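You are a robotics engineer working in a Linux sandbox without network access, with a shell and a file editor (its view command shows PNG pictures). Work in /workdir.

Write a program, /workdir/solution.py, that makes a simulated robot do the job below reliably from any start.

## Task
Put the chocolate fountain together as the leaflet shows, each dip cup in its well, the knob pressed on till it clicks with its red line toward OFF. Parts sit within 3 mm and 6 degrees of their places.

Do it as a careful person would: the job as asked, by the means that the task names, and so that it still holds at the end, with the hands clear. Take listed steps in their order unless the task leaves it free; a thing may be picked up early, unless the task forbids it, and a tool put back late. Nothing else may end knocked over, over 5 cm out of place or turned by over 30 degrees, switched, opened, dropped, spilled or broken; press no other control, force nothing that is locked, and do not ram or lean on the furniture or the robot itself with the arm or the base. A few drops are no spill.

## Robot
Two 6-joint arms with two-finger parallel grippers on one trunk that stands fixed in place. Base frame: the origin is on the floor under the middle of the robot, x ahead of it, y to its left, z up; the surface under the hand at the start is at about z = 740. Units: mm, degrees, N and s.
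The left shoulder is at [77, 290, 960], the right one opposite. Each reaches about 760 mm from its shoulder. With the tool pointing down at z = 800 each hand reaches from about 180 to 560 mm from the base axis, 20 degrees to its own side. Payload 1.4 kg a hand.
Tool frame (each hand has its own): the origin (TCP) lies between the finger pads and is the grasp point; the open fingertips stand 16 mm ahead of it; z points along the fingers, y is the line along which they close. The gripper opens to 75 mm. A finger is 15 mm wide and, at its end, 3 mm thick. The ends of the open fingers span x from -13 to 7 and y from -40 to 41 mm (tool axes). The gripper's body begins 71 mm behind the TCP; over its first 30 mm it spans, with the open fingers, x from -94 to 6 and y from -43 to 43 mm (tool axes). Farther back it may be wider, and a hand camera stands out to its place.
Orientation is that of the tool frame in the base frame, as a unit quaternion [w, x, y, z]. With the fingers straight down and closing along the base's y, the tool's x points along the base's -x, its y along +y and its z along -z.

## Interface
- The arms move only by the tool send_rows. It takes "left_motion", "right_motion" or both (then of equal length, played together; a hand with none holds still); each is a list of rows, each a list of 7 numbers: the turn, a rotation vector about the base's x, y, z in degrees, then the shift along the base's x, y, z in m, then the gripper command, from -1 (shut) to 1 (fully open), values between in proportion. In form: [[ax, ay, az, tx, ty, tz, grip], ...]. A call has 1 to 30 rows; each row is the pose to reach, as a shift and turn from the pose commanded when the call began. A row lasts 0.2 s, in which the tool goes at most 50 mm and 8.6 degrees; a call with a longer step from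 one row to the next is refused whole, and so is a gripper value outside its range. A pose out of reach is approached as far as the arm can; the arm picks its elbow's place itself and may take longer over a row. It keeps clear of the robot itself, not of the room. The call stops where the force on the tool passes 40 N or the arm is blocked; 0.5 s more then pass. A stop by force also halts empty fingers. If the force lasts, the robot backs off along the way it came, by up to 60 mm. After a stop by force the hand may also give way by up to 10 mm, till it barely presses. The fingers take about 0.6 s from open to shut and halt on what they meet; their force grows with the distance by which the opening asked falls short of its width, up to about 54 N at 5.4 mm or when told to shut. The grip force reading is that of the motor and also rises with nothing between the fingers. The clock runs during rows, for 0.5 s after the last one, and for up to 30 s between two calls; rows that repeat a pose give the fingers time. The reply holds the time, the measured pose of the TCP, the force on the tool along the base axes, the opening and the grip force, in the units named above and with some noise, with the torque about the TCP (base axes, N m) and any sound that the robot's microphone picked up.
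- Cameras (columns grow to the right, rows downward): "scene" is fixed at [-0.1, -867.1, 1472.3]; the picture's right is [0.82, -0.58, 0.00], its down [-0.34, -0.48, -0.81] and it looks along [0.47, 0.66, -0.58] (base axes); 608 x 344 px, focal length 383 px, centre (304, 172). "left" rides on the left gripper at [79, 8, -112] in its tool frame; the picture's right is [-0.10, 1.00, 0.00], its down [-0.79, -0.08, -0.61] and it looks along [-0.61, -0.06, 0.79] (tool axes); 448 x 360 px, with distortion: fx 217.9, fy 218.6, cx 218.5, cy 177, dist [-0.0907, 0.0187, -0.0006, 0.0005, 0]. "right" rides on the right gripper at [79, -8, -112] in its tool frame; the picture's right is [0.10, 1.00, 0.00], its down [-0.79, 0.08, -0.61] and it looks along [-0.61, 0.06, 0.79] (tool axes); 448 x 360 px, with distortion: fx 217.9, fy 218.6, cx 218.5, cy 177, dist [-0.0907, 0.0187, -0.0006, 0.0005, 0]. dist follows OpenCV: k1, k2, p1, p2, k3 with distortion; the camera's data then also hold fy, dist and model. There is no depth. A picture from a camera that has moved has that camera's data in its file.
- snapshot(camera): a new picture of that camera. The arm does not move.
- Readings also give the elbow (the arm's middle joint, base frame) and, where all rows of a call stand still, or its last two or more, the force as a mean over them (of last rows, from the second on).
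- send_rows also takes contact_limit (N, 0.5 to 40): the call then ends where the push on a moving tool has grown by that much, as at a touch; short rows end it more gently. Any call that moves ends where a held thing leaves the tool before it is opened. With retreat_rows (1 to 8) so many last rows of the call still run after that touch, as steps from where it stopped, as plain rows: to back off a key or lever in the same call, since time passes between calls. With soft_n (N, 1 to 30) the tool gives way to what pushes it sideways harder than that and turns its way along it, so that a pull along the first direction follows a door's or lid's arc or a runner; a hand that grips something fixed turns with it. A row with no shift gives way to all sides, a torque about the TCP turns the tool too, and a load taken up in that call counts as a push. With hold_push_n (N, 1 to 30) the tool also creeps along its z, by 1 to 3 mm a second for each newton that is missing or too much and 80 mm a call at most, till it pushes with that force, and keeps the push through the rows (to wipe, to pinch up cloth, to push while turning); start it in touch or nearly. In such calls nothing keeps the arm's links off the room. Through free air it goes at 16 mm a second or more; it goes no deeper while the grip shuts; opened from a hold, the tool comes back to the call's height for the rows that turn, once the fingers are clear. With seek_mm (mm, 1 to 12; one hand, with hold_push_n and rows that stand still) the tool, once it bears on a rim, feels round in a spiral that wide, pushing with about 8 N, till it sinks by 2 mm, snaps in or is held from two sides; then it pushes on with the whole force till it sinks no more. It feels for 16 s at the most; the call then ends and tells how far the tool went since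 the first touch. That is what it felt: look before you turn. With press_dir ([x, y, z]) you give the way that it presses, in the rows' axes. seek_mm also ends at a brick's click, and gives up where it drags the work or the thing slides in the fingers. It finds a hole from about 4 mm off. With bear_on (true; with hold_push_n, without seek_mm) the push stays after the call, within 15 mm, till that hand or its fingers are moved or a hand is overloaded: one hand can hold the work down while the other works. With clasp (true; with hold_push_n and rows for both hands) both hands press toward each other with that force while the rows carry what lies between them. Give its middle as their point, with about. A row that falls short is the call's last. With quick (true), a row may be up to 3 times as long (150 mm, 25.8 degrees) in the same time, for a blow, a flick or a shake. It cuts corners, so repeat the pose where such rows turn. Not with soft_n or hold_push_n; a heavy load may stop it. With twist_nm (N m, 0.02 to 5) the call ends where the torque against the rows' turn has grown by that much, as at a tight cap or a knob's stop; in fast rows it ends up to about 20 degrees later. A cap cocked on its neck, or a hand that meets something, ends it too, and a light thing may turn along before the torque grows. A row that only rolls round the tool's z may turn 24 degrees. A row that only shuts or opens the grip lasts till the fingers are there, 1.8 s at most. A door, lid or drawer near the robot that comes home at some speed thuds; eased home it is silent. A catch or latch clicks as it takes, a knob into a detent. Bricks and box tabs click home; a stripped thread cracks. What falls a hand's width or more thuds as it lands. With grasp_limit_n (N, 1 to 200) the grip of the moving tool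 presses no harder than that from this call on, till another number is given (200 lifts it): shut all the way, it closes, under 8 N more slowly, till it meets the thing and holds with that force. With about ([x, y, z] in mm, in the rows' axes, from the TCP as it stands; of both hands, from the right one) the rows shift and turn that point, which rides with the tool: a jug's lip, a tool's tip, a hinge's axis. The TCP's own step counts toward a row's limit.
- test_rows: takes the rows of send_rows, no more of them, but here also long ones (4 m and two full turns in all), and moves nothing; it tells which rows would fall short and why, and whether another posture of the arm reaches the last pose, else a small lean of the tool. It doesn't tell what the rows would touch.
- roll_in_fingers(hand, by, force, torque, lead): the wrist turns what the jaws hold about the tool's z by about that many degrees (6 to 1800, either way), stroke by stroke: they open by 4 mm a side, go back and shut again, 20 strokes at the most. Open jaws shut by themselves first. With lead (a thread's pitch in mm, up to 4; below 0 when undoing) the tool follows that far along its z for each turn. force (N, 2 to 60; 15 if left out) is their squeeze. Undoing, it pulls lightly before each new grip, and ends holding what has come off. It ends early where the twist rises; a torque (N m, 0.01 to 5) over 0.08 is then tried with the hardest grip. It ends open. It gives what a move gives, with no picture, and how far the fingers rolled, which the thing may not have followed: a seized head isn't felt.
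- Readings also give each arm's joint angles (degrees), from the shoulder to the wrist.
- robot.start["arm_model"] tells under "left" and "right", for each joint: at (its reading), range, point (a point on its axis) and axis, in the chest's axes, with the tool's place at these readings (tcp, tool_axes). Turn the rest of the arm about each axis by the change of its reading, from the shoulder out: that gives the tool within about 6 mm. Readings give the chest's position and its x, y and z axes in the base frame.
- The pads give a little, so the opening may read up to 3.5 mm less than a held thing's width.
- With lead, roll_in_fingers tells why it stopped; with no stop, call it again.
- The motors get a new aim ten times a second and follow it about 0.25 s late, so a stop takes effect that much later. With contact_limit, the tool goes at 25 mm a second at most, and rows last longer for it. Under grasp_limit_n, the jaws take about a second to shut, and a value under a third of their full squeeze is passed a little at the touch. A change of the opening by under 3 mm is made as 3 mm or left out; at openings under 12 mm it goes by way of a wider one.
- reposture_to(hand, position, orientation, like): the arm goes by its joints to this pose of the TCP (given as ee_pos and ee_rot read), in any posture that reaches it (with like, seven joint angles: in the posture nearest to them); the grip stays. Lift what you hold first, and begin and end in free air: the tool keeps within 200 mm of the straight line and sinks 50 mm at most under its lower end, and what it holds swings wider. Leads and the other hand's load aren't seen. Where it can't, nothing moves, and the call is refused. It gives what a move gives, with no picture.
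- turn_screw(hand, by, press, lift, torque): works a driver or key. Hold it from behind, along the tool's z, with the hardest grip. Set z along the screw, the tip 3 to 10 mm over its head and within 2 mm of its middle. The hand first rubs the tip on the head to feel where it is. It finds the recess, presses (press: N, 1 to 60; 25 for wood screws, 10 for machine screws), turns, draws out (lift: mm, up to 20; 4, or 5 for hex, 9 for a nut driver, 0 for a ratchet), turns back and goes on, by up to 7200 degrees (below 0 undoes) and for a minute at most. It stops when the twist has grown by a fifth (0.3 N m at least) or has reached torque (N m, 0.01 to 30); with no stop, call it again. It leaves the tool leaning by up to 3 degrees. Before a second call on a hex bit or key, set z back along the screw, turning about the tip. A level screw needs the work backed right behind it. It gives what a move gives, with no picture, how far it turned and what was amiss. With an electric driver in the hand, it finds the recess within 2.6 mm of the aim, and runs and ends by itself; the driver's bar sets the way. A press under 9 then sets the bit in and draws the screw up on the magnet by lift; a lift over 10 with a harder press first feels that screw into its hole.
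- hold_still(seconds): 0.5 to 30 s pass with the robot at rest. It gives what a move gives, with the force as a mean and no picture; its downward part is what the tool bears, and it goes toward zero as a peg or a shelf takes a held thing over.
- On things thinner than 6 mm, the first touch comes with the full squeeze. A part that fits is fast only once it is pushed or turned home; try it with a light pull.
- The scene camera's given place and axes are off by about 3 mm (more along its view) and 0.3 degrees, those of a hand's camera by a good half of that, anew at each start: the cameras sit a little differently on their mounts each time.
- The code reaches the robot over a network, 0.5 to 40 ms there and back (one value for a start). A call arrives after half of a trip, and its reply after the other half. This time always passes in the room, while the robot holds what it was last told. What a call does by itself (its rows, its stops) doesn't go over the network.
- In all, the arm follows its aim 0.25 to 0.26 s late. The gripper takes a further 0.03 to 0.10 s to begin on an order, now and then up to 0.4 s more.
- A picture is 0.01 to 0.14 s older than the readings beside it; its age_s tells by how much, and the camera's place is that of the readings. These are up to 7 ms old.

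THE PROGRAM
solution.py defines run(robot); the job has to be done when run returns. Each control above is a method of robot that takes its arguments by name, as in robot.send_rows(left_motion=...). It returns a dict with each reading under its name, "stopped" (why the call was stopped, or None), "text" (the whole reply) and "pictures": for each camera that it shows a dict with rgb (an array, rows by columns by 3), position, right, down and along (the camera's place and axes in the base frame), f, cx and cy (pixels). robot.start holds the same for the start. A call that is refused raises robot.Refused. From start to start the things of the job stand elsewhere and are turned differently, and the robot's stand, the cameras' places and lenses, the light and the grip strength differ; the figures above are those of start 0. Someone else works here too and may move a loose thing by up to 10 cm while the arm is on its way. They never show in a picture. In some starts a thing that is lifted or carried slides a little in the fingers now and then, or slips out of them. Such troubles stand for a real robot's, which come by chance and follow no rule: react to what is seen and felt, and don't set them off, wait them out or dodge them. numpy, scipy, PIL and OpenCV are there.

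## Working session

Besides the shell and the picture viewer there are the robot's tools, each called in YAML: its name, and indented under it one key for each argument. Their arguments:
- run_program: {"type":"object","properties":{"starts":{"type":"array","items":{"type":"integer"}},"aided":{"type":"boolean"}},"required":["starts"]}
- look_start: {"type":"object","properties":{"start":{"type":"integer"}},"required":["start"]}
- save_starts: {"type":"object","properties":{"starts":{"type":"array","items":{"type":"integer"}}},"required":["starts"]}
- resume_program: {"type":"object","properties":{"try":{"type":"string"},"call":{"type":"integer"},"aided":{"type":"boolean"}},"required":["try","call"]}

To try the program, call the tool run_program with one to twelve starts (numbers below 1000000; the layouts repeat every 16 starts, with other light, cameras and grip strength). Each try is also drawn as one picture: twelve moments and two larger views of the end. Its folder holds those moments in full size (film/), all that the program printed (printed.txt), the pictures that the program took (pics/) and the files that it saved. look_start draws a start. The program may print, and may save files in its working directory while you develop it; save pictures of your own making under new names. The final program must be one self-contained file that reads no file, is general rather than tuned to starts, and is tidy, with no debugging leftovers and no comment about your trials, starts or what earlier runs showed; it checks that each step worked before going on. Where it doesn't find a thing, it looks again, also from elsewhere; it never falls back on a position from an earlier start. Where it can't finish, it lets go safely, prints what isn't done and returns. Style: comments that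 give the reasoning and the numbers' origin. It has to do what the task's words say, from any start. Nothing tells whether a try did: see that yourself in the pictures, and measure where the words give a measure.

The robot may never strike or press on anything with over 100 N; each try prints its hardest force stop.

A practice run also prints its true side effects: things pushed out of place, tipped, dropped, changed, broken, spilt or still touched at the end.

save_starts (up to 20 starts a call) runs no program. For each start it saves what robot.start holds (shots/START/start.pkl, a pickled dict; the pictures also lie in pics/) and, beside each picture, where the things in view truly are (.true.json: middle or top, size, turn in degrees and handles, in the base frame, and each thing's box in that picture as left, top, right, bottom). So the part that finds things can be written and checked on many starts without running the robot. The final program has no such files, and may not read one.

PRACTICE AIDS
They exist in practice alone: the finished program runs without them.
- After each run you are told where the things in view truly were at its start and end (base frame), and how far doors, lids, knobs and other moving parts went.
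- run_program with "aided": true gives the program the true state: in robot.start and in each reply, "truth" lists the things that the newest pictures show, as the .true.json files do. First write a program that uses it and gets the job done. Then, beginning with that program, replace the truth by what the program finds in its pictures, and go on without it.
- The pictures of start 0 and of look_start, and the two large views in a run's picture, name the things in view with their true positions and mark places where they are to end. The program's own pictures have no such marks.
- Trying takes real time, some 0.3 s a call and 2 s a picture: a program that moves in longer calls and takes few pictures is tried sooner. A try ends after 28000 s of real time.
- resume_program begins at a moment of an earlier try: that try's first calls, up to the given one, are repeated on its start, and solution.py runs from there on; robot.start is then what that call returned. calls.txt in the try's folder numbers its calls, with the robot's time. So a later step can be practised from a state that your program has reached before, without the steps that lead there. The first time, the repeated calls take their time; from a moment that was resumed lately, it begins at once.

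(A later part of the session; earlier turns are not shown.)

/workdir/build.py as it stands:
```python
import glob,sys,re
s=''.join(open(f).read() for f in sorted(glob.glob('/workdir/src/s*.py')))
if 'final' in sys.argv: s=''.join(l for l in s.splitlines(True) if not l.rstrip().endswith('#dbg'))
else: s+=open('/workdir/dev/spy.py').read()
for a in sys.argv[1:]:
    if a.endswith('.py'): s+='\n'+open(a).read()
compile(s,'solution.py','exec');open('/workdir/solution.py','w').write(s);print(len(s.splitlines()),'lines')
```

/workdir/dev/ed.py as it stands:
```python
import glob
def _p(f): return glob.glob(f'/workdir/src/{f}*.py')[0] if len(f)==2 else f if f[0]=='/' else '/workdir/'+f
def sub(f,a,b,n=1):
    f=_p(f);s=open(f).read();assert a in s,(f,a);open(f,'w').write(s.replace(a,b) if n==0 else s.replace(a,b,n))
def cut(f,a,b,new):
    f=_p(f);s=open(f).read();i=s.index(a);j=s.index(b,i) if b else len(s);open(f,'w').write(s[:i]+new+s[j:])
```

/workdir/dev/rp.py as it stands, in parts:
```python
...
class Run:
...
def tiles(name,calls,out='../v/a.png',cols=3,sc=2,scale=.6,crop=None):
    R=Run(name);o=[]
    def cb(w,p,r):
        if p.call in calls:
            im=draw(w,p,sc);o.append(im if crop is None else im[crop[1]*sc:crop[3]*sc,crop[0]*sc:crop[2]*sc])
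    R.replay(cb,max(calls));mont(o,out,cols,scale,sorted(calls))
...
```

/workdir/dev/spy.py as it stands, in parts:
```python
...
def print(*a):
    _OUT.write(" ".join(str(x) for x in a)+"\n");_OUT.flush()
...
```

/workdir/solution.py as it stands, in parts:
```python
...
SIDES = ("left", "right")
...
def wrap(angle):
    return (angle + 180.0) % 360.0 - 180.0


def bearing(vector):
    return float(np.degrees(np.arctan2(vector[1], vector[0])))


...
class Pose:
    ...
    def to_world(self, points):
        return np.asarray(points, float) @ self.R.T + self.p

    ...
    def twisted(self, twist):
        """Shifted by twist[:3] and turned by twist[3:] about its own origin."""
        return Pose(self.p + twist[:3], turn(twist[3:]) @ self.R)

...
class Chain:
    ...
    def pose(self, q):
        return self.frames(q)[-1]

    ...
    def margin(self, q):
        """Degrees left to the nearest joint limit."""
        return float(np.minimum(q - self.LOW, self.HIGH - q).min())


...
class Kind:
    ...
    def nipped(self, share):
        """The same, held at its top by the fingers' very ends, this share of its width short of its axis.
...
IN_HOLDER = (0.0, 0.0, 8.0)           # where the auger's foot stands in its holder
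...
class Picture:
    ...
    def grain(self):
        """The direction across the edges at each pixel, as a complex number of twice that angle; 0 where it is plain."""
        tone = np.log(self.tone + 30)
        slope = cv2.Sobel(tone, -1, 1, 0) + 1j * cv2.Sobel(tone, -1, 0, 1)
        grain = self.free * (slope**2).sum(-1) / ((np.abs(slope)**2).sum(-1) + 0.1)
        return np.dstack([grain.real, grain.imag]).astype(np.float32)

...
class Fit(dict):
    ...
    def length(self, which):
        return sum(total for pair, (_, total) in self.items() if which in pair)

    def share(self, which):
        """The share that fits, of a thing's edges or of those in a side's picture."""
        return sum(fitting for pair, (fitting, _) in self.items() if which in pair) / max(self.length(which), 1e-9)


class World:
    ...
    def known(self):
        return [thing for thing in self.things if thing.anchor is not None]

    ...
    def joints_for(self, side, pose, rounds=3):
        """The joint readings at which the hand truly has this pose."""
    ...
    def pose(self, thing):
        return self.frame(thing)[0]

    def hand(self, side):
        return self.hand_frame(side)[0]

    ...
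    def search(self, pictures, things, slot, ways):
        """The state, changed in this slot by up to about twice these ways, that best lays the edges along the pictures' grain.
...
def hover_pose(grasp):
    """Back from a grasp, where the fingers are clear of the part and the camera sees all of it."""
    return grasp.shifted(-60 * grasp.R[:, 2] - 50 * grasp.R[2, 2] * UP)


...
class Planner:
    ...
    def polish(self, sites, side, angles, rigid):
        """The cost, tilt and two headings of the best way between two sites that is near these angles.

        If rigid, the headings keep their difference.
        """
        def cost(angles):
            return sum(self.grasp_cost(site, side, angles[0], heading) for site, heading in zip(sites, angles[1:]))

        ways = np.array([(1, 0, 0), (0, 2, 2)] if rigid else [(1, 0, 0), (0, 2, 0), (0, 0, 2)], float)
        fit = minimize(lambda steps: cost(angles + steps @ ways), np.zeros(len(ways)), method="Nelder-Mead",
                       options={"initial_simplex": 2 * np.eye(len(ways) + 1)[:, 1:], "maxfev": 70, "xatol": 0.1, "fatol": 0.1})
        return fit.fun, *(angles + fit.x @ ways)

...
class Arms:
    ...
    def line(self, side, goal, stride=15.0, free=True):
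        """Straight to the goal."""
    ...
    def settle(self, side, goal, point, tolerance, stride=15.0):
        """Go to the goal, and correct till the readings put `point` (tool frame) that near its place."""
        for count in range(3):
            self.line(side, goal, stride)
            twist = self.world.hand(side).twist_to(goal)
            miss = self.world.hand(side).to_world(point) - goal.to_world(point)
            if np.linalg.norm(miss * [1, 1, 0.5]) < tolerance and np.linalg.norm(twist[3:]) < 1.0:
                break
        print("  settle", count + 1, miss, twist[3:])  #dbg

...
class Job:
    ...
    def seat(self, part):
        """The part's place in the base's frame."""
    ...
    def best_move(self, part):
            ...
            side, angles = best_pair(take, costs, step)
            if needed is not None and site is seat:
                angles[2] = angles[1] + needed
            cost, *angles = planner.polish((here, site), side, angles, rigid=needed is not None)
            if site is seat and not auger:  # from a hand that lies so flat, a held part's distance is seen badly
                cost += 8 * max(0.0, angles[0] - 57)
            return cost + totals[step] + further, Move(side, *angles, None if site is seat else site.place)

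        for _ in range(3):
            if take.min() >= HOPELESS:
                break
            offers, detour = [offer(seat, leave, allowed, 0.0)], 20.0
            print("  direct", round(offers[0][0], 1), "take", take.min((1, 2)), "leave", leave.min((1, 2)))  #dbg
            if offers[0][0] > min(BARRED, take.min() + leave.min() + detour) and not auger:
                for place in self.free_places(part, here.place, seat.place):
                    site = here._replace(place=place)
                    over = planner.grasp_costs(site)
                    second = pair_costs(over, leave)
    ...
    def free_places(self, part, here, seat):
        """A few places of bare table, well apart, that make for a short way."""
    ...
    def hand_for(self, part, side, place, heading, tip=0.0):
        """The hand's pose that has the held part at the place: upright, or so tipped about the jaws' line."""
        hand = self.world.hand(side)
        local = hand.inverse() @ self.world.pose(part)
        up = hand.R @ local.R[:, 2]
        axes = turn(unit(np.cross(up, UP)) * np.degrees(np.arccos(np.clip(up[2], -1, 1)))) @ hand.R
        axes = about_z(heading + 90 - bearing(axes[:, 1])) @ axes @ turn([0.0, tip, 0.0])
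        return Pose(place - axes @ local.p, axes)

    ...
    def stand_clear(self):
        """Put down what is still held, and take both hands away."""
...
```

run_program:
  starts: [211,37,77,216,217,218,219,220,221,222]

```text
start 211: the program ran to its end; ended at 650 s after 426 calls; force stops 0; side effects: none; picture: runs/059_start211/film.png
truly, at the start (base frame, mm): fountain base middle [498.0, 70.0, 777.0], turned -93.0 degrees; fountain basin middle [384.0, 367.0, 769.0], turned -159.0 degrees; long tower sleeve middle [350.0, 193.0, 762.0], turned 84.0 degrees; large fountain tier middle [579.0, 398.0, 756.0], turned -86.0 degrees; short tower sleeve middle [701.0, 274.0, 755.0], turned 157.0 degrees; medium fountain tier middle [327.0, -197.0, 756.0], turned -34.0 degrees; short tower sleeve middle [324.0, -28.0, 755.0], turned -67.0 degrees; small fountain tier middle [371.0, -447.0, 756.0], turned 114.0 degrees; fountain auger middle [644.0, -286.0, 864.0], turned -102.0 degrees; fountain crown middle [283.0, 99.0, 753.0], turned -56.0 degrees; pink dip cup middle [569.0, -434.0, 763.0], turned -94.0 degrees; teal dip cup middle [358.0, -318.0, 763.0], turned -104.0 degrees; yellow dip cup middle [451.0, -237.0, 763.0], turned 34.0 degrees; purple dip cup middle [537.0, -277.0, 763.0], turned -133.0 degrees; control knob middle [532.0, -133.0, 749.0], turned -77.0 degrees; auger holder middle [644.0, -286.0, 770.0], turned -102.0 degrees
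truly, at the end (base frame, mm): fountain base middle [498.0, 70.0, 777.0], turned -93.0 degrees; fountain basin middle [515.0, 69.0, 835.0], turned 163.0 degrees; long tower sleeve middle [516.0, 69.0, 878.0], turned 79.0 degrees; large fountain tier middle [516.0, 69.0, 908.0], turned -127.0 degrees; short tower sleeve middle [516.0, 69.0, 931.0], turned 174.0 degrees; medium fountain tier middle [516.0, 69.0, 954.0], turned -5.0 degrees; short tower sleeve middle [516.0, 70.0, 977.0], turned -44.0 degrees; small fountain tier middle [516.0, 70.0, 1000.0], turned -153.0 degrees; fountain auger middle [515.0, 69.0, 922.0], turned -64.0 degrees; fountain crown middle [516.0, 69.0, 1021.0], turned -6.0 degrees; pink dip cup middle [465.0, 190.0, 775.0], turned -29.0 degrees; teal dip cup middle [544.0, 186.0, 775.0], turned -14.0 degrees; yellow dip cup middle [452.0, -45.0, 775.0], turned 58.0 degrees; purple dip cup middle [532.0, -49.0, 775.0], turned -109.0 degrees; control knob middle [432.0, 74.0, 775.0], turned -92.0 degrees

start 37: the program ran to its end; ended at 695 s after 452 calls; force stops 0; side effects: none; picture: runs/059_start37/film.png
truly, at the start (base frame, mm): fountain base middle [506.0, -70.0, 777.0], turned -90.0 degrees; fountain basin middle [375.0, 205.0, 769.0], turned 100.0 degrees; long tower sleeve middle [566.0, 150.0, 762.0], turned -68.0 degrees; large fountain tier middle [752.0, 290.0, 756.0], turned 6.0 degrees; short tower sleeve middle [392.0, 362.0, 755.0], turned -152.0 degrees; medium fountain tier middle [330.0, -339.0, 756.0], turned -10.0 degrees; short tower sleeve middle [357.0, -174.0, 755.0], turned 140.0 degrees; small fountain tier middle [366.0, -528.0, 756.0], turned 140.0 degrees; fountain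 auger middle [604.0, -447.0, 864.0], turned -104.0 degrees; fountain crown middle [326.0, 68.0, 753.0], turned -21.0 degrees; pink dip cup middle [493.0, -421.0, 763.0], turned -21.0 degrees; teal dip cup middle [466.0, -535.0, 763.0], turned -168.0 degrees; yellow dip cup middle [438.0, -337.0, 763.0], turned -137.0 degrees; purple dip cup middle [552.0, -298.0, 763.0], turned 39.0 degrees; control knob middle [339.0, -52.0, 749.0], turned -25.0 degrees; auger holder middle [604.0, -447.0, 770.0], turned -104.0 degrees
truly, at the end (base frame, mm): fountain base middle [506.0, -70.0, 777.0], turned -90.0 degrees; fountain basin middle [524.0, -70.0, 835.0], turned 68.0 degrees; long tower sleeve middle [524.0, -70.0, 878.0], turned -91.0 degrees; large fountain tier middle [525.0, -70.0, 908.0], turned -31.0 degrees; short tower sleeve middle [524.0, -70.0, 977.0], turned 120.0 degrees; medium fountain tier middle [524.0, -70.0, 954.0], turned 64.0 degrees; short tower sleeve middle [524.0, -70.0, 931.0], turned 140.0 degrees; small fountain tier middle [525.0, -70.0, 1000.0], turned -155.0 degrees; fountain auger middle [525.0, -70.0, 922.0], turned -62.0 degrees; fountain crown middle [525.0, -71.0, 1021.0], turned -50.0 degrees; pink dip cup middle [467.0, 49.0, 775.0], turned 30.0 degrees; teal dip cup middle [546.0, 49.0, 775.0], turned -101.0 degrees; yellow dip cup middle [465.0, -187.0, 775.0], turned -115.0 degrees; purple dip cup middle [545.0, -188.0, 775.0], turned 51.0 degrees; control knob middle [440.0, -69.0, 775.0], turned -91.0 degrees; auger holder middle [602.0, -447.0, 770.0], turned -104.0 degrees

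start 77: the program ran to its end; ended at 670 s after 455 calls; force stops 0; side effects: none; picture: runs/059_start77/film.png
truly, at the start (base frame, mm): fountain base middle [507.0, 32.0, 777.0], turned -100.0 degrees; fountain basin middle [349.0, 380.0, 769.0], turned -125.0 degrees; long tower sleeve middle [731.0, 255.0, 762.0], turned 131.0 degrees; large fountain tier middle [544.0, 405.0, 756.0], turned -73.0 degrees; short tower sleeve middle [628.0, 265.0, 755.0], turned -76.0 degrees; medium fountain tier middle [327.0, -171.0, 756.0], turned -176.0 degrees; short tower sleeve middle [297.0, -56.0, 755.0], turned -33.0 degrees; small fountain tier middle [405.0, -345.0, 756.0], turned 8.0 degrees; fountain auger middle [612.0, -347.0, 864.0], turned -92.0 degrees; fountain crown middle [345.0, 189.0, 753.0], turned 4.0 degrees; pink dip cup middle [594.0, -191.0, 763.0], turned -97.0 degrees; teal dip cup middle [621.0, -475.0, 763.0], turned 131.0 degrees; yellow dip cup middle [470.0, -236.0, 763.0], turned -92.0 degrees; purple dip cup middle [521.0, -349.0, 763.0], turned 38.0 degrees; control knob middle [367.0, 50.0, 749.0], turned 82.0 degrees; auger holder middle [612.0, -347.0, 770.0], turned -92.0 degrees
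truly, at the end (base frame, mm): fountain base middle [507.0, 32.0, 777.0], turned -100.0 degrees; fountain basin middle [525.0, 29.0, 835.0], turned -169.0 degrees; long tower sleeve middle [525.0, 29.0, 878.0], turned 91.0 degrees; large fountain tier middle [526.0, 29.0, 908.0], turned -114.0 degrees; short tower sleeve middle [526.0, 29.0, 931.0], turned -92.0 degrees; medium fountain tier middle [526.0, 28.0, 954.0], turned -146.0 degrees; short tower sleeve middle [527.0, 28.0, 977.0], turned -2.0 degrees; small fountain tier middle [526.0, 28.0, 1000.0], turned 29.0 degrees; fountain auger middle [525.0, 28.0, 922.0], turned -49.0 degrees; fountain crown middle [526.0, 28.0, 1021.0], turned 36.0 degrees; pink dip cup middle [489.0, 156.0, 775.0], turned -49.0 degrees; teal dip cup middle [567.0, 141.0, 775.0], turned 164.0 degrees; yellow dip cup middle [448.0, -77.0, 775.0], turned -71.0 degrees; purple dip cup middle [527.0, -90.0, 775.0], turned 69.0 degrees; control knob middle [442.0, 44.0, 775.0], turned -100.0 degrees; auger holder middle [611.0, -347.0, 770.0], turned -92.0 degrees

start 216: the program ran to its end; ended at 719 s after 454 calls; force stops 0; side effects: none; picture: runs/059_start216/film.png
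truly, at the start (base frame, mm): fountain base middle [492.0, 100.0, 777.0], turned -91.0 degrees; fountain basin middle [404.0, 398.0, 769.0], turned -118.0 degrees; long tower sleeve middle [293.0, 108.0, 762.0], turned -96.0 degrees; large fountain tier middle [664.0, 353.0, 756.0], turned 10.0 degrees; short tower sleeve middle [536.0, 551.0, 755.0], turned 1.0 degrees; medium fountain tier middle [316.0, -119.0, 756.0], turned 68.0 degrees; short tower sleeve middle [299.0, 3.0, 755.0], turned -81.0 degrees; small fountain tier middle [340.0, -304.0, 756.0], turned 59.0 degrees; fountain auger middle [519.0, -242.0, 864.0], turned -90.0 degrees; fountain crown middle [338.0, 232.0, 753.0], turned 142.0 degrees; pink dip cup middle [438.0, -458.0, 763.0], turned 20.0 degrees; teal dip cup middle [672.0, -255.0, 763.0], turned -142.0 degrees; yellow dip cup middle [543.0, -372.0, 763.0], turned -130.0 degrees; purple dip cup middle [565.0, -121.0, 763.0], turned 80.0 degrees; control knob middle [359.0, 99.0, 749.0], turned -98.0 degrees; auger holder middle [519.0, -242.0, 770.0], turned -90.0 degrees
truly, at the end (base frame, mm): fountain base middle [492.0, 100.0, 777.0], turned -91.0 degrees; fountain basin middle [510.0, 99.0, 835.0], turned -158.0 degrees; long tower sleeve middle [511.0, 99.0, 878.0], turned -136.0 degrees; large fountain tier middle [511.0, 100.0, 908.0], turned -18.0 degrees; short tower sleeve middle [512.0, 99.0, 977.0], turned -47.0 degrees; medium fountain tier middle [512.0, 100.0, 954.0], turned 103.0 degrees; short tower sleeve middle [511.0, 100.0, 931.0], turned -49.0 degrees; small fountain tier middle [511.0, 99.0, 1000.0], turned 66.0 degrees; fountain auger middle [510.0, 100.0, 922.0], turned -67.0 degrees; fountain crown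 middle [511.0, 99.0, 1021.0], turned 168.0 degrees; pink dip cup middle [455.0, 219.0, 775.0], turned 91.0 degrees; teal dip cup middle [535.0, 216.0, 775.0], turned -109.0 degrees; yellow dip cup middle [450.0, -17.0, 775.0], turned -86.0 degrees; purple dip cup middle [529.0, -19.0, 775.0], turned 92.0 degrees; control knob middle [426.0, 101.0, 775.0], turned -92.0 degrees; auger holder middle [516.0, -240.0, 770.0], turned -90.0 degrees

start 217: the program ran to its end; ended at 602 s after 403 calls; force stops 0; side effects: none; picture: runs/059_start217/film.png
truly, at the start (base frame, mm): fountain base middle [505.0, -94.0, 777.0], turned -91.0 degrees; fountain basin middle [345.0, 321.0, 769.0], turned -94.0 degrees; long tower sleeve middle [441.0, 164.0, 762.0], turned -115.0 degrees; large fountain tier middle [592.0, 268.0, 756.0], turned 167.0 degrees; short tower sleeve middle [358.0, 120.0, 755.0], turned 61.0 degrees; medium fountain tier middle [334.0, -244.0, 756.0], turned -172.0 degrees; short tower sleeve middle [565.0, -348.0, 755.0], turned -68.0 degrees; small fountain tier middle [689.0, -502.0, 756.0], turned -18.0 degrees; fountain auger middle [675.0, -386.0, 864.0], turned -80.0 degrees; fountain crown middle [470.0, 259.0, 753.0], turned -92.0 degrees; pink dip cup middle [460.0, -519.0, 763.0], turned 63.0 degrees; teal dip cup middle [374.0, -530.0, 763.0], turned -69.0 degrees; yellow dip cup middle [470.0, -315.0, 763.0], turned -101.0 degrees; purple dip cup middle [420.0, -420.0, 763.0], turned -12.0 degrees; control knob middle [294.0, -14.0, 749.0], turned -144.0 degrees
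truly, at the end (base frame, mm): fountain base middle [505.0, -94.0, 777.0], turned -91.0 degrees; fountain basin middle [523.0, -94.0, 835.0], turned -175.0 degrees; large fountain tier middle [523.0, -95.0, 908.0], turned 147.0 degrees; short tower sleeve middle [525.0, -95.0, 977.0], turned 28.0 degrees; medium fountain tier middle [524.0, -94.0, 954.0], turned 171.0 degrees; short tower sleeve middle [523.0, -95.0, 931.0], turned -39.0 degrees; small fountain tier middle [525.0, -95.0, 1000.0], turned 19.0 degrees; fountain auger middle [523.0, -94.0, 922.0], turned -58.0 degrees; fountain crown middle [525.0, -95.0, 1021.0], turned -127.0 degrees; pink dip cup middle [467.0, 25.0, 775.0], turned 132.0 degrees; teal dip cup middle [546.0, 24.0, 775.0], turned 1.0 degrees; yellow dip cup middle [462.0, -211.0, 775.0], turned -86.0 degrees; purple dip cup middle [544.0, -212.0, 775.0], turned 18.0 degrees; control knob middle [439.0, -93.0, 775.0], turned -90.0 degrees

start 218: the program ran to its end; ended at 629 s after 416 calls; force stops 0; side effects: none; picture: runs/059_start218/film.png
truly, at the start (base frame, mm): fountain base middle [500.0, 19.0, 777.0], turned -86.0 degrees; fountain basin middle [371.0, 361.0, 769.0], turned 24.0 degrees; long tower sleeve middle [530.0, 226.0, 762.0], turned -98.0 degrees; large fountain tier middle [628.0, 413.0, 756.0], turned -172.0 degrees; short tower sleeve middle [604.0, 263.0, 755.0], turned -12.0 degrees; medium fountain tier middle [398.0, -227.0, 756.0], turned -140.0 degrees; short tower sleeve middle [331.0, 7.0, 755.0], turned -63.0 degrees; small fountain tier middle [362.0, -371.0, 756.0], turned 93.0 degrees; fountain auger middle [587.0, -293.0, 864.0], turned -88.0 degrees; fountain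 crown middle [352.0, 140.0, 753.0], turned -79.0 degrees; pink dip cup middle [732.0, -294.0, 763.0], turned -168.0 degrees; teal dip cup middle [506.0, -387.0, 763.0], turned 99.0 degrees; yellow dip cup middle [643.0, -393.0, 763.0], turned 79.0 degrees; purple dip cup middle [571.0, -195.0, 763.0], turned -88.0 degrees; control knob middle [343.0, -127.0, 749.0], turned -84.0 degrees; auger holder middle [587.0, -293.0, 770.0], turned -88.0 degrees
truly, at the end (base frame, mm): fountain base middle [500.0, 19.0, 777.0], turned -86.0 degrees; fountain basin middle [518.0, 20.0, 835.0], turned -17.0 degrees; long tower sleeve middle [518.0, 20.0, 878.0], turned -58.0 degrees; large fountain tier middle [518.0, 21.0, 908.0], turned 145.0 degrees; short tower sleeve middle [519.0, 20.0, 931.0], turned -40.0 degrees; medium fountain tier middle [519.0, 20.0, 954.0], turned -123.0 degrees; short tower sleeve middle [519.0, 20.0, 977.0], turned -43.0 degrees; small fountain tier middle [518.0, 20.0, 1000.0], turned 176.0 degrees; fountain auger middle [519.0, 21.0, 922.0], turned -54.0 degrees; fountain crown middle [517.0, 20.0, 1021.0], turned -90.0 degrees; pink dip cup middle [452.0, 134.0, 775.0], turned -154.0 degrees; teal dip cup middle [531.0, 140.0, 775.0], turned 167.0 degrees; yellow dip cup middle [469.0, -101.0, 775.0], turned 108.0 degrees; purple dip cup middle [549.0, -95.0, 775.0], turned -77.0 degrees; control knob middle [434.0, 14.0, 775.0], turned -87.0 degrees; auger holder middle [584.0, -293.0, 770.0], turned -88.0 degrees

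start 219: the program ran to its end; ended at 712 s after 436 calls; force stops 0; side effects: none; picture: runs/059_start219/film.png
truly, at the start (base frame, mm): fountain base middle [483.0, 84.0, 777.0], turned -90.0 degrees; fountain basin middle [315.0, 367.0, 769.0], turned -5.0 degrees; long tower sleeve middle [530.0, 504.0, 762.0], turned -14.0 degrees; large fountain tier middle [647.0, 358.0, 756.0], turned -27.0 degrees; short tower sleeve middle [459.0, 343.0, 755.0], turned 32.0 degrees; medium fountain tier middle [278.0, -121.0, 756.0], turned -95.0 degrees; short tower sleeve middle [444.0, -306.0, 755.0], turned 43.0 degrees; small fountain tier middle [265.0, -261.0, 756.0], turned -86.0 degrees; fountain auger middle [537.0, -249.0, 864.0], turned -99.0 degrees; fountain crown middle [310.0, 200.0, 753.0], turned -167.0 degrees; pink dip cup middle [382.0, -206.0, 763.0], turned 69.0 degrees; teal dip cup middle [367.0, -282.0, 763.0], turned -167.0 degrees; yellow dip cup middle [624.0, -363.0, 763.0], turned -66.0 degrees; purple dip cup middle [542.0, -148.0, 763.0], turned -157.0 degrees; control knob middle [276.0, -35.0, 749.0], turned -62.0 degrees; auger holder middle [537.0, -249.0, 770.0], turned -99.0 degrees
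truly, at the end (base frame, mm): fountain base middle [483.0, 84.0, 777.0], turned -90.0 degrees; fountain basin middle [500.0, 85.0, 835.0], turned -59.0 degrees; long tower sleeve middle [501.0, 85.0, 878.0], turned -63.0 degrees; large fountain tier middle [501.0, 85.0, 908.0], turned -52.0 degrees; short tower sleeve middle [502.0, 84.0, 977.0], turned -1.0 degrees; medium fountain tier middle [502.0, 84.0, 954.0], turned -50.0 degrees; short tower sleeve middle [502.0, 85.0, 931.0], turned 84.0 degrees; small fountain tier middle [502.0, 85.0, 1000.0], turned -17.0 degrees; fountain auger middle [501.0, 86.0, 922.0], turned -64.0 degrees; fountain crown middle [502.0, 85.0, 1021.0], turned -122.0 degrees; pink dip cup middle [442.0, 203.0, 775.0], turned 113.0 degrees; teal dip cup middle [522.0, 202.0, 775.0], turned -99.0 degrees; yellow dip cup middle [444.0, -34.0, 775.0], turned -25.0 degrees; purple dip cup middle [524.0, -33.0, 775.0], turned -138.0 degrees; control knob middle [417.0, 84.0, 775.0], turned -90.0 degrees; auger holder middle [535.0, -249.0, 770.0], turned -99.0 degrees

start 220: the program ran to its end; ended at 600 s after 394 calls; force stops 0; side effects: none; picture: runs/059_start220/film.png
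truly, at the start (base frame, mm): fountain base middle [489.0, -104.0, 777.0], turned -92.0 degrees; fountain basin middle [376.0, 250.0, 769.0], turned 164.0 degrees; long tower sleeve middle [517.0, 122.0, 762.0], turned -78.0 degrees; large fountain tier middle [656.0, 259.0, 756.0], turned 63.0 degrees; short tower sleeve middle [623.0, 121.0, 755.0], turned -180.0 degrees; medium fountain tier middle [524.0, -336.0, 756.0], turned -93.0 degrees; short tower sleeve middle [336.0, -261.0, 755.0], turned 24.0 degrees; small fountain tier middle [344.0, -470.0, 756.0], turned 14.0 degrees; fountain auger middle [582.0, -470.0, 864.0], turned -92.0 degrees; fountain crown middle [341.0, -113.0, 753.0], turned 21.0 degrees; pink dip cup middle [382.0, -596.0, 763.0], turned -85.0 degrees; teal dip cup middle [745.0, -422.0, 763.0], turned 24.0 degrees; yellow dip cup middle [475.0, -584.0, 763.0], turned -1.0 degrees; purple dip cup middle [419.0, -343.0, 763.0], turned -24.0 degrees; control knob middle [620.0, -99.0, 749.0], turned -105.0 degrees; auger holder middle [582.0, -470.0, 770.0], turned -92.0 degrees
truly, at the end (base frame, mm): fountain base middle [489.0, -104.0, 777.0], turned -92.0 degrees; fountain basin middle [507.0, -105.0, 835.0], turned 131.0 degrees; long tower sleeve middle [507.0, -106.0, 878.0], turned -98.0 degrees; large fountain tier middle [507.0, -107.0, 908.0], turned 24.0 degrees; short tower sleeve middle [507.0, -106.0, 931.0], turned 156.0 degrees; medium fountain tier middle [507.0, -106.0, 954.0], turned -65.0 degrees; short tower sleeve middle [507.0, -106.0, 977.0], turned 8.0 degrees; small fountain tier middle [507.0, -106.0, 1000.0], turned 79.0 degrees; fountain auger middle [508.0, -106.0, 922.0], turned -51.0 degrees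; fountain crown middle [508.0, -106.0, 1021.0], turned -1.0 degrees; pink dip cup middle [453.0, 15.0, 775.0], turned -2.0 degrees; teal dip cup middle [534.0, 12.0, 775.0], turned 21.0 degrees; yellow dip cup middle [445.0, -220.0, 775.0], turned 45.0 degrees; purple dip cup middle [525.0, -223.0, 775.0], turned -7.0 degrees; control knob middle [423.0, -102.0, 775.0], turned -93.0 degrees; auger holder middle [579.0, -469.0, 770.0], turned -92.0 degrees

start 221: the program ran to its end; ended at 673 s after 444 calls; force stops 0; side effects: none; picture: runs/059_start221/film.png
truly, at the start (base frame, mm): fountain base middle [507.0, 32.0, 777.0], turned -100.0 degrees; fountain basin middle [349.0, 380.0, 769.0], turned -125.0 degrees; long tower sleeve middle [731.0, 255.0, 762.0], turned 131.0 degrees; large fountain tier middle [544.0, 405.0, 756.0], turned -73.0 degrees; short tower sleeve middle [628.0, 265.0, 755.0], turned -76.0 degrees; medium fountain tier middle [327.0, -171.0, 756.0], turned -176.0 degrees; short tower sleeve middle [297.0, -56.0, 755.0], turned -33.0 degrees; small fountain tier middle [405.0, -345.0, 756.0], turned 8.0 degrees; fountain auger middle [612.0, -347.0, 864.0], turned -92.0 degrees; fountain crown middle [345.0, 189.0, 753.0], turned 4.0 degrees; pink dip cup middle [594.0, -191.0, 763.0], turned -97.0 degrees; teal dip cup middle [621.0, -475.0, 763.0], turned 131.0 degrees; yellow dip cup middle [470.0, -236.0, 763.0], turned -92.0 degrees; purple dip cup middle [521.0, -349.0, 763.0], turned 38.0 degrees; control knob middle [367.0, 50.0, 749.0], turned 82.0 degrees; auger holder middle [612.0, -347.0, 770.0], turned -92.0 degrees
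truly, at the end (base frame, mm): fountain base middle [507.0, 32.0, 777.0], turned -100.0 degrees; fountain basin middle [525.0, 29.0, 835.0], turned -171.0 degrees; long tower sleeve middle [526.0, 29.0, 878.0], turned 93.0 degrees; large fountain tier middle [526.0, 29.0, 908.0], turned -117.0 degrees; short tower sleeve middle [526.0, 29.0, 931.0], turned -100.0 degrees; medium fountain tier middle [526.0, 28.0, 954.0], turned -146.0 degrees; short tower sleeve middle [526.0, 28.0, 977.0], turned 0.0 degrees; small fountain tier middle [525.0, 29.0, 1000.0], turned 30.0 degrees; fountain auger middle [525.0, 30.0, 922.0], turned -51.0 degrees; fountain crown middle [525.0, 29.0, 1021.0], turned 35.0 degrees; pink dip cup middle [488.0, 155.0, 775.0], turned -47.0 degrees; teal dip cup middle [567.0, 141.0, 775.0], turned 166.0 degrees; yellow dip cup middle [448.0, -77.0, 775.0], turned -71.0 degrees; purple dip cup middle [526.0, -90.0, 775.0], turned 68.0 degrees; control knob middle [442.0, 44.0, 775.0], turned -100.0 degrees; auger holder middle [609.0, -347.0, 770.0], turned -92.0 degrees

start 222: the program ran to its end; ended at 575 s after 380 calls; force stops 0; side effects: none; picture: runs/059_start222/film.png
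truly, at the start (base frame, mm): fountain base middle [514.0, -26.0, 777.0], turned -97.0 degrees; fountain basin middle [391.0, 342.0, 769.0], turned -107.0 degrees; long tower sleeve middle [564.0, 197.0, 762.0], turned -17.0 degrees; large fountain tier middle [589.0, 318.0, 756.0], turned -105.0 degrees; short tower sleeve middle [423.0, 192.0, 755.0], turned -54.0 degrees; medium fountain tier middle [322.0, -304.0, 756.0], turned -39.0 degrees; short tower sleeve middle [322.0, -36.0, 755.0], turned 142.0 degrees; small fountain tier middle [324.0, -491.0, 756.0], turned 103.0 degrees; fountain auger middle [564.0, -357.0, 864.0], turned -86.0 degrees; fountain crown middle [321.0, 183.0, 753.0], turned 93.0 degrees; pink dip cup middle [473.0, -358.0, 763.0], turned -20.0 degrees; teal dip cup middle [567.0, -483.0, 763.0], turned -140.0 degrees; yellow dip cup middle [440.0, -485.0, 763.0], turned -67.0 degrees; purple dip cup middle [510.0, -264.0, 763.0], turned 25.0 degrees; control knob middle [350.0, 76.0, 749.0], turned -81.0 degrees; auger holder middle [564.0, -357.0, 770.0], turned -86.0 degrees
truly, at the end (base frame, mm): fountain base middle [514.0, -26.0, 777.0], turned -97.0 degrees; fountain basin middle [532.0, -28.0, 835.0], turned -148.0 degrees; long tower sleeve middle [532.0, -29.0, 878.0], turned -40.0 degrees; large fountain tier middle [533.0, -29.0, 908.0], turned -147.0 degrees; short tower sleeve middle [533.0, -28.0, 931.0], turned -72.0 degrees; medium fountain tier middle [533.0, -28.0, 954.0], turned 42.0 degrees; short tower sleeve middle [533.0, -28.0, 977.0], turned 120.0 degrees; small fountain tier middle [533.0, -28.0, 1000.0], turned -174.0 degrees; fountain auger middle [532.0, -28.0, 922.0], turned -48.0 degrees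; fountain crown middle [532.0, -28.0, 1021.0], turned 62.0 degrees; pink dip cup middle [489.0, 96.0, 775.0], turned 31.0 degrees; teal dip cup middle [569.0, 86.0, 775.0], turned -79.0 degrees; yellow dip cup middle [461.0, -138.0, 775.0], turned -19.0 degrees; purple dip cup middle [540.0, -147.0, 775.0], turned 37.0 degrees; control knob middle [449.0, -18.0, 775.0], turned -96.0 degrees; auger holder middle [563.0, -357.0, 770.0], turned -86.0 degrees
```

```bash
cd /workdir/dev && export OMP_NUM_THREADS=1 OPENBLAS_NUM_THREADS=1 && python3 sm.py 059 | cut -c1-230 | grep -v "^  knob: [0-9] strokes$"; ls ../runs/059_start220 | tr '\n' ' '; grep -h plumb ../runs/059_start{220,217,216}/out.txt | sed 's/array//g' | cut -c1-200; grep -h attempt ../runs/059*/out.txt | awk '{printf "%d ", $2; if (NR%5==0) print ""}'
```

```text
059_start211: 427 calls 650s
  short sleeve: 5 dips
  auger: 20 sinks
059_start216: 455 calls 719s
  long sleeve: VACANT long sleeve 0.12894821510342303; UNABLE it has gone from between the fingers; MISSING ['long sleeve']
  small tier: 3 dips
  auger: 21 sinks
059_start217: 404 calls 602s
  crown: 3 dips; 3 downs
059_start218: 417 calls 629s
  pink cup: VACANT pink cup 0.1740297009041418; UNABLE it is not where it was seen; MISSING ['pink cup']
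059_start219: 437 calls 712s
  knob: 3 strokes; UNABLE its red line was not seen, or not rightly x2; VACANT knob 0.0; UNABLE it has gone from between the fingers; MISSING []
  teal cup: 5 dips
059_start220: 395 calls 600s
  short sleeve: 3 dips
059_start221: 445 calls 673s
  pink cup: VACANT pink cup 0.24033964034168676; UNABLE it has gone from between the fingers; MISSING ['pink cup']
  large tier: UNABLE the fingers did not close on it; MISSING ['large tier']
059_start222: 381 calls 575s
059_start37: 453 calls 695s
  knob: 8 strokes; UNABLE the fingers did not close on it; MISSING ['knob']
  pink cup: 3 dips; 3 downs; VACANT pink cup 0.18880396375286038; UNABLE it has gone from between the fingers
059_start77: 456 calls 670s
  teal cup: 3 dips
  long sleeve: 5 dips
  short sleeve: VACANT short sleeve 0.07929341440611994; UNABLE it has gone from between the fingers; MISSING ['short sleeve']
calls.pkl calls.txt ck0.pkl ck1.pkl ck10.pkl ck11.pkl ck12.pkl ck13.pkl ck2.pkl ck3.pkl ck4.pkl ck5.pkl ck6.pkl ck7.pkl ck8.pkl ck9.pkl events.pkl film film.png out.txt pics printed.txt solution.py   plumb [([-0.5,  0.2]), ([ 0.2, -0.2]), ([ 0.3, -1.5]), ([ 0.1, -1. ]), ([-0.2, -1. ]), ([ 0.2, -0.6]), ([-0. , -0.1]), ([ 0.8, -0.2]), ([0.8, 0.2])]
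  plumb [([-0.3, -0.2]), ([ 0.2, -0.4]), ([ 0.2, -1.2]), ([ 0.3, -0.4]), ([0.4, 0. ]), ([0.9, 0. ]), ([ 1. , -0.7]), ([-0.1,  0. ]), ([ 0.7, -0.7])]
  plumb [([-0.4, -0.2]), ([-0.8, -0.1]), ([0.8, 0.4]), ([0.8, 0.9]), ([1. , 0.7]), ([1., 0.]), ([0.5, 0.1]), ([-0.4,  0.9]), ([0.1, 0.8])]
4915 4909 4905 4921 4921 
4840 4814 4812 4850 4850 
4759 4742 4754 4745 4759 
5063 5073 5093 5089 5092 
4451 4470 4468 4488 4488 
4807 4873 4840 4857 4873 
4662 4689 4670 4701 4701 
4933 4947 4962 4933 4962 
4653 4601 4556 4653 4653 
4758 4743 4745 4757 4758 
```

```bash
cd /workdir && grep -h -B3 -A7 "did not close" runs/059_start{37,221}/out.txt | grep -v "line\|mark" | sed 's/np.float64//g; s/array//g' | cut -c1-150; grep -h -B5 -A1 "red line was" runs/059_start219/out.txt | sed 's/np.float64//g; s/array//g' | cut -c1-150; grep -h "  gap\|tight" runs/059*/out.txt | awk '{print $1, int($3/5)*5}' | sort | uniq -c | sort -k2,2 -k3,3n | tr '\n' ';'
```

```text
  gap 0.0 40.6
  UNABLE the fingers did not close on it
knob 70.3
  MISSING ['knob']
knob 0.66
--
  jump? left 0.69 -> 0.70 of 223 [ 0.2  0.2 -0.1 -0.1  0.1 -0. ]
  #210 l0.69 base 0.00 rest [ 0.2  0.4 -0.2] | large  0.71/137 nudge [-0.7 -2.6  0.   0.   0. ] seat [ -46.7  374.3 -152. ] lean 0.0 
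  gap 29.2 0.4
  UNABLE the fingers did not close on it
large tier 347.8
  MISSING ['large tier']
large  0.95
  direct 12.9 take [      5.1 1000000. ] leave [7.7 8. ]
  plan 12.9 left [ 33.8  13.6 330.8] None
  sightings [(([ 0.9, -2.9,  0. ]), (0.9))]
  #235 l0.76 base 0.77 rest [-0.4  1.1 -0.4] | large  0.76/152 nudge [ 0.7 -0.8  0.   0.   0. ] seat [ -49.4  372.4 -152. ] lean 0.0 
  jump? right 0.67 -> 0.69 of 452 [-0.9  0.4  0.5 -0.2  0.4  0.3]
  jump? base 0.72 -> 0.72 of 243 [ 0.3 -0.3  0.   0.   0.   0.2]
  #23 r0.67 base 0.72 rest [ 0.  -0.2  0.2] | knob 0.76/39 nudge [0.4 1.5 0.  0.  0. ] seat [-140.6 -118.   -26.5] lean 0.0 
  line [120.8   0.4  -0.5] 0.81 0.77
  mark 120.8 +- 1.3 to base 30.6
  UNABLE its red line was not seen, or not rightly
knob 58.5
--
  mark 107.0 +- 0.7 to base 16.9
  sightings [(([2.6, 1.9, 0. ]), (1.0))]
  #54 l0.82 base 0.81 rest [ 0.2 -0.4 -0.1] | knob 0.86/40 nudge [-0.3  0.8  0.   0.   0. ] seat [-54.9 -74.1 -26.5] lean 0.0 
  line [108.2  -0.2   0.2] 0.92 0.78
  mark 108.2 +- 1.3 to base 18.1
  UNABLE its red line was not seen, or not rightly
knob 124.7
      1 gap 0;     32 gap 5;     71 gap 10;     29 gap 15;      1 gap 40;      1 gap 45;      2 gap 50;      6 gap 55;      1 gap 60;     28 tight 5;     12 tight 10;     10 tight 45;     51 tight 50;     39 tight 55;
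```

```bash
cd /workdir/dev && export OMP_NUM_THREADS=1 OPENBLAS_NUM_THREADS=1 && grep -B9 "gap 29.2" ../runs/059_start221/out.txt | sed 's/np.float64//g; s/array//g' | cut -c1-170; python3 - <<'EOF'
from rp import *
R=Run('059_start221')
for i in range(208,215):
    n,k,r=R.L[i]
    if n=='send_rows':print(i,len(k.get('left_motion',[])),k.get('grasp_limit_n'),r['clock'],r['left_ee_pos'],r['left_finger_gap'],r['left_gripper_force'],r['left_force'])
tiles('059_start221',[207,210],'/tmp/a.png',2,2,.7)
EOF
```

```text
  direct 12.8 take [      5. 1000000.] leave [7.6 8.1]
  plan 12.8 left [ 33.7  13.6 331. ] None
  sightings [(([-0.7, -0.2,  0. ]), (0.97))]
  jump? left 0.75 -> 0.76 of 236 [-0.7 -0.3 -1.  -0.3  0.4 -0. ]
  jump? base 0.57 -> 0.86 of 8 [ 1.3 -0.8  0.  -0.   0.  -0.5]
  #208 l0.75 base 0.57 rest [-0.3  0.1 -0.4] | large  0.72/153 nudge [-0.9 -2.6  0.   0.   0. ] seat [ -46.8  374.3 -152. ] lean 0.0 
  settle 1 [0.2 0.3 2.3] [-0.2  0.3  0.1]
  jump? left 0.69 -> 0.70 of 223 [ 0.2  0.2 -0.1 -0.1  0.1 -0. ]
  #210 l0.69 base 0.00 rest [ 0.2  0.4 -0.2] | large  0.71/137 nudge [-0.7 -2.6  0.   0.   0. ] seat [ -46.7  374.3 -152. ] lean 0.0 
  gap 29.2 0.4
209 9 None 340.8 [545.5, 408.7, 777.1] 61.8 0.0 [-2.9, -0.7, 1.9]
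211 1 15 343.8 [554.9, 408.9, 782.7] 29.2 0.4 [-7.9, -0.8, 1.2]
212 1 None 345.4 [554.6, 408.9, 783.2] 62.1 0.0 [0.8, 0.2, -0.2]
213 9 None 347.8 [521.5, 400.4, 871.1] 62.1 0.1 [3.0, 1.2, -1.0]
214 11 None 350.6 [296.8, 458.8, 1042.0] 62.1 0.0 [1.2, -0.8, -1.4]
```

View /tmp/a.png

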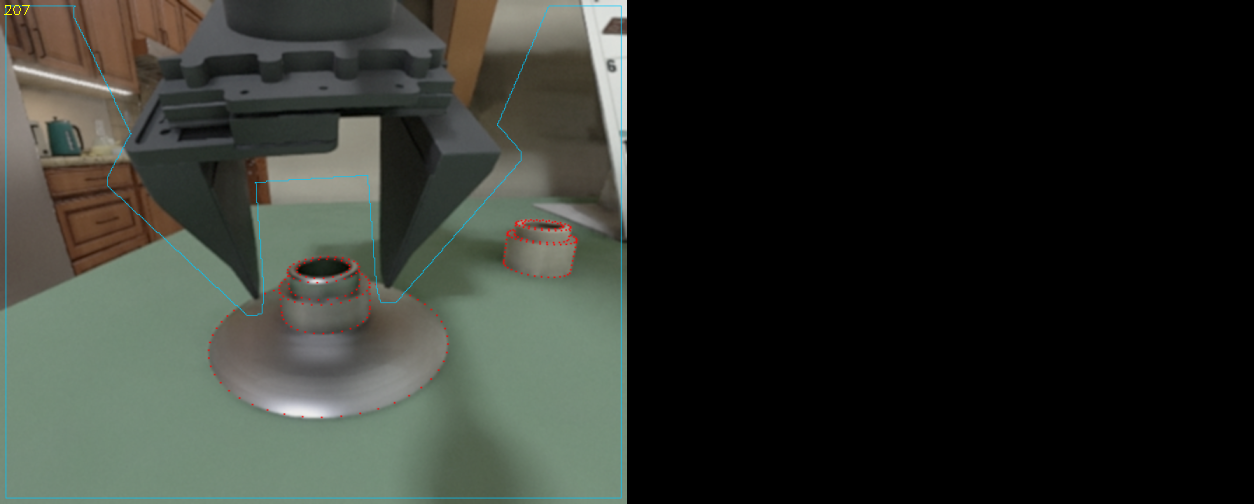

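```bash
cd /workdir && python3 build.py final && awk 'length>126 {print FNR": "$0}' solution.py | cut -c1-170; grep -n -A9 "def settle" solution.py
```

```text
2144 lines
721:         """The state, changed in this slot by up to about twice these ways, that best lays the edges along the pictures' grain.
736:                 pixels.append((picture, at, np.array([drawing[0] - at for drawing in drawings]), np.c_[doubled.real, doubled.imag]))
767:             start = self.search(shown, [thing for thing in self.known() if suspect in (thing, thing.carrier, *SIDES)], slot, ways)
1165:         if abs(wrap(heading - bearing(site.place - self.world.chains[side].foot))) > 100 - 0.6 * tilt or not least <= tilt <= most:
1184:                        options={"initial_simplex": 2 * np.eye(len(ways) + 1)[:, 1:], "maxfev": 70, "xatol": 0.1, "fatol": 0.1})
1330:             rows = np.r_[0, np.cumsum([max(np.linalg.norm(step[:3]) / stride, np.linalg.norm(step[3:]) / 6.0, drift / 0.7, 1e-6)
1540:             if thing.anchor is None or fit.length(thing) > 50 and fit.share(thing) < 0.35 or thing is self.base and self.astray:
1641:         """The next move with a loose part, or None. One that has been pushed out of a full grasp's reach may still be nipped."""
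1696:         places = [world.pose(world["holder"]).to_world(IN_HOLDER)] if auger else self.free_places(part, seat.place, seat.place)
1722:             costs += 10 * np.maximum(0.0, 280 + part.kind.radius - np.linalg.norm(places - self.world.pose(self.base).p, axis=1))
1863:         """Rest the knob on the shaft's end and slide it to and fro, ever farther out, till it drops on. Returns whether it did.
1872:         poses = [touch.twisted([*outward @ [step / 14 - 0.7, 5.5 * (abs(step % 16 - 8) / 4 - 1), 0], 0, 0, 5 * np.sin(step * np.pi / 3)]) @ grip
1938:         self.arms.line(side, max(goals, key=lambda goal: min(self.arms.chains[side].margin(self.world.joints_for(side, goal)), 0)))
1986:         """Pressing and letting go turn the knob a little. Read its line anew, and correct what is over half the 6 degrees allowed."""
1998:         """The play of the tower's joints adds up. Look at all of it from two sides, and draw its top back if that is 2 mm off."""
2143:         print(f"Stopped at {trouble}. Not in place:", ", ".join(part.name for part in job.parts if part.carrier is not job.base))
1382:    def settle(self, side, goal, point, tolerance, stride=15.0):
1383-        """Go to the goal, and correct till the readings put `point` (tool frame) that near its place."""
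1384-        for count in range(3):
1385-            self.line(side, goal, stride)
1386-            twist = self.world.hand(side).twist_to(goal)
1387-            miss = self.world.hand(side).to_world(point) - goal.to_world(point)
1388-            if np.linalg.norm(miss * [1, 1, 0.5]) < tolerance and np.linalg.norm(twist[3:]) < 1.0:
1389-                break
1390-
1391-    def bearing_down(self, side, q, point, force):
```

```bash
cd /workdir/dev && cat > /tmp/p.py <<'EOF'
from ed import *
sub('s4','"""The state, changed in this slot by up to about twice these ways, that best lays the edges along the pictures\' grain.','"""The state, changed in this slot by up to twice these ways, that best lays the edges along the grain.')
sub('s4','''                pixels.append((picture, at, np.array([drawing[0] - at for drawing in drawings]), np.c_[doubled.real, doubled.imag]))
''','''                moves = np.array([drawing[0] - at for drawing in drawings])
                pixels.append((picture, at, moves, np.c_[doubled.real, doubled.imag]))
''')
sub('s4','''            start = self.search(shown, [thing for thing in self.known() if suspect in (thing, thing.carrier, *SIDES)], slot, ways)
''','''            affected = [thing for thing in self.known() if suspect in (thing, thing.carrier, *SIDES)]
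            start = self.search(shown, affected, slot, ways)
''')
sub('s6','''        if abs(wrap(heading - bearing(site.place - self.world.chains[side].foot))) > 100 - 0.6 * tilt or not least <= tilt <= most:
''','''        swing = wrap(heading - bearing(site.place - self.world.chains[side].foot))
        if abs(swing) > 100 - 0.6 * tilt or not least <= tilt <= most:
''')
sub('s6','''        fit = minimize(lambda steps: cost(angles + steps @ ways), np.zeros(len(ways)), method="Nelder-Mead",
                       options={"initial_simplex": 2 * np.eye(len(ways) + 1)[:, 1:], "maxfev": 70, "xatol": 0.1, "fatol": 0.1})
''','''        options = {"initial_simplex": 2 * np.eye(len(ways) + 1)[:, 1:], "maxfev": 70, "xatol": 0.1, "fatol": 0.1}
        fit = minimize(lambda steps: cost(angles + steps @ ways), np.zeros(len(ways)), method="Nelder-Mead", options=options)
''')
sub('s7','''            rows = np.r_[0, np.cumsum([max(np.linalg.norm(step[:3]) / stride, np.linalg.norm(step[3:]) / 6.0, drift / 0.7, 1e-6)
                                       for step, drift in zip(steps, drifts)])]
''','''            shifts, turns = np.linalg.norm(np.reshape(steps, (-1, 2, 3)), axis=2).T
            rows = np.r_[0, np.cumsum(np.max([shifts / stride, turns / 6.0, drifts / 0.7], axis=0).clip(1e-6))]
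''')
sub('s7','        for count in range(3):\n            self.line(side, goal, stride)','        for _ in range(3):\n            self.line(side, goal, stride)')
sub('s7','print("  settle", count + 1, miss','print("  settle", _ + 1, miss')
sub('s8','''            if thing.anchor is None or fit.length(thing) > 50 and fit.share(thing) < 0.35 or thing is self.base and self.astray:
''','''            misfit = fit.length(thing) > 50 and fit.share(thing) < 0.35
            if thing.anchor is None or misfit or thing is self.base and self.astray:
''')
sub('s8','"""The next move with a loose part, or None. One that has been pushed out of a full grasp\'s reach may still be nipped."""','"""The next move with a loose part, or None. One that is beyond a full grasp\'s reach may still be nipped."""')
sub('s8','''        places = [world.pose(world["holder"]).to_world(IN_HOLDER)] if auger else self.free_places(part, seat.place, seat.place)
''','''        places = ([world.pose(world["holder"]).to_world(IN_HOLDER)] if auger
                  else self.free_places(part, seat.place, seat.place))
''')
sub('s8','''            costs += 10 * np.maximum(0.0, 280 + part.kind.radius - np.linalg.norm(places - self.world.pose(self.base).p, axis=1))
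''','''            from_base = np.linalg.norm(places - self.world.pose(self.base).p, axis=1)
            costs += 10 * np.maximum(0.0, 280 + part.kind.radius - from_base)
''')
sub('s8','"""Rest the knob on the shaft\'s end and slide it to and fro, ever farther out, till it drops on. Returns whether it did.','"""Slide the knob to and fro on the shaft\'s end, ever farther out, till it drops on. Returns whether it did.')
sub('s8','''        poses = [touch.twisted([*outward @ [step / 14 - 0.7, 5.5 * (abs(step % 16 - 8) / 4 - 1), 0], 0, 0, 5 * np.sin(step * np.pi / 3)]) @ grip
                 for step in range(129)]
''','''        zigzag = [outward @ [step / 14 - 0.7, 5.5 * (abs(step % 16 - 8) / 4 - 1), 0] for step in range(129)]
        poses = [touch.twisted([*shift, 0, 0, 5 * np.sin(step * np.pi / 3)]) @ grip for step, shift in enumerate(zigzag)]
''')
sub('s8','''        hand = self.world.hand(side)
        goals = hover_pose(hand),''','''        hand, chain = self.world.hand(side), self.arms.chains[side]
        goals = hover_pose(hand),''')
sub('s8','min(self.arms.chains[side].margin(self.world.joints_for(side, goal)), 0)))','min(chain.margin(self.world.joints_for(side, goal)), 0)))')
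sub('s8','"""Pressing and letting go turn the knob a little. Read its line anew, and correct what is over half the 6 degrees allowed."""','"""Pressing and letting go turn the knob a little. Correct what is over half of the 6 degrees allowed."""')
sub('s8','"""The play of the tower\'s joints adds up. Look at all of it from two sides, and draw its top back if that is 2 mm off."""','"""The play of the tower\'s joints adds up. Look from two sides, and draw its top back if that is 2 mm off."""')
sub('s8','''        print(f"Stopped at {trouble}. Not in place:", ", ".join(part.name for part in job.parts if part.carrier is not job.base))
    job.stand_clear()''','''        undone = ", ".join(part.name for part in job.parts if part.carrier is not job.base)
        print(f"Could not finish ({trouble}). Not in place: {undone}.")
    finally:
        job.stand_clear()''')
EOF
PYTHONPATH=. python3 /tmp/p.py; cd ..; python3 build.py final && awk 'length>126' solution.py | wc -l; tail -14 solution.py; rm -rf src_bak_2030; cp -r src src_bak_2030; cp solution.py final_2030.py
```

```text
2152 lines
0
            except Unable as trouble:
                print(f"The {side} hand could not be taken clear: {trouble}.")


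def run(robot):
    job = Job(robot)
    try:
        job.survey()
        job.assemble()
    except Unable as trouble:
        undone = ", ".join(part.name for part in job.parts if part.carrier is not job.base)
        print(f"Could not finish ({trouble}). Not in place: {undone}.")
    finally:
        job.stand_clear()
```

run_program:
  starts: [223]

```text
start 223: the program ran to its end; ended at 582 s after 386 calls; force stops 0; side effects: none; picture: runs/060_start223/film.png
truly, at the start (base frame, mm): fountain base middle [494.0, -165.0, 777.0], turned -91.0 degrees; fountain basin middle [366.0, 153.0, 769.0], turned 121.0 degrees; long tower sleeve middle [519.0, 122.0, 762.0], turned 70.0 degrees; large fountain tier middle [619.0, 221.0, 756.0], turned -89.0 degrees; short tower sleeve middle [681.0, 18.0, 755.0], turned 47.0 degrees; medium fountain tier middle [326.0, -457.0, 756.0], turned -25.0 degrees; short tower sleeve middle [332.0, -142.0, 755.0], turned 144.0 degrees; small fountain tier middle [480.0, -399.0, 756.0], turned 108.0 degrees; fountain auger middle [592.0, -485.0, 864.0], turned -98.0 degrees; fountain crown middle [325.0, -6.0, 753.0], turned -81.0 degrees; pink dip cup middle [479.0, -647.0, 763.0], turned 53.0 degrees; teal dip cup middle [438.0, -537.0, 763.0], turned -97.0 degrees; yellow dip cup middle [329.0, -660.0, 763.0], turned 29.0 degrees; purple dip cup middle [361.0, -279.0, 763.0], turned 85.0 degrees; control knob middle [323.0, -219.0, 749.0], turned -144.0 degrees; auger holder middle [592.0, -485.0, 770.0], turned -98.0 degrees
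truly, at the end (base frame, mm): fountain base middle [494.0, -165.0, 777.0], turned -91.0 degrees; fountain basin middle [512.0, -165.0, 835.0], turned 83.0 degrees; long tower sleeve middle [512.0, -165.0, 878.0], turned 40.0 degrees; large fountain tier middle [512.0, -165.0, 908.0], turned -126.0 degrees; short tower sleeve middle [512.0, -166.0, 931.0], turned 21.0 degrees; medium fountain tier middle [512.0, -166.0, 954.0], turned 36.0 degrees; short tower sleeve middle [512.0, -166.0, 977.0], turned 121.0 degrees; small fountain tier middle [511.0, -166.0, 1000.0], turned 130.0 degrees; fountain auger middle [513.0, -166.0, 922.0], turned -60.0 degrees; fountain crown middle [512.0, -166.0, 1021.0], turned -118.0 degrees; pink dip cup middle [458.0, -46.0, 775.0], turned 127.0 degrees; teal dip cup middle [537.0, -48.0, 775.0], turned -45.0 degrees; yellow dip cup middle [453.0, -283.0, 775.0], turned 86.0 degrees; purple dip cup middle [532.0, -284.0, 775.0], turned 83.0 degrees; control knob middle [428.0, -164.0, 775.0], turned -91.0 degrees; auger holder middle [591.0, -484.0, 770.0], turned -98.0 degrees
```

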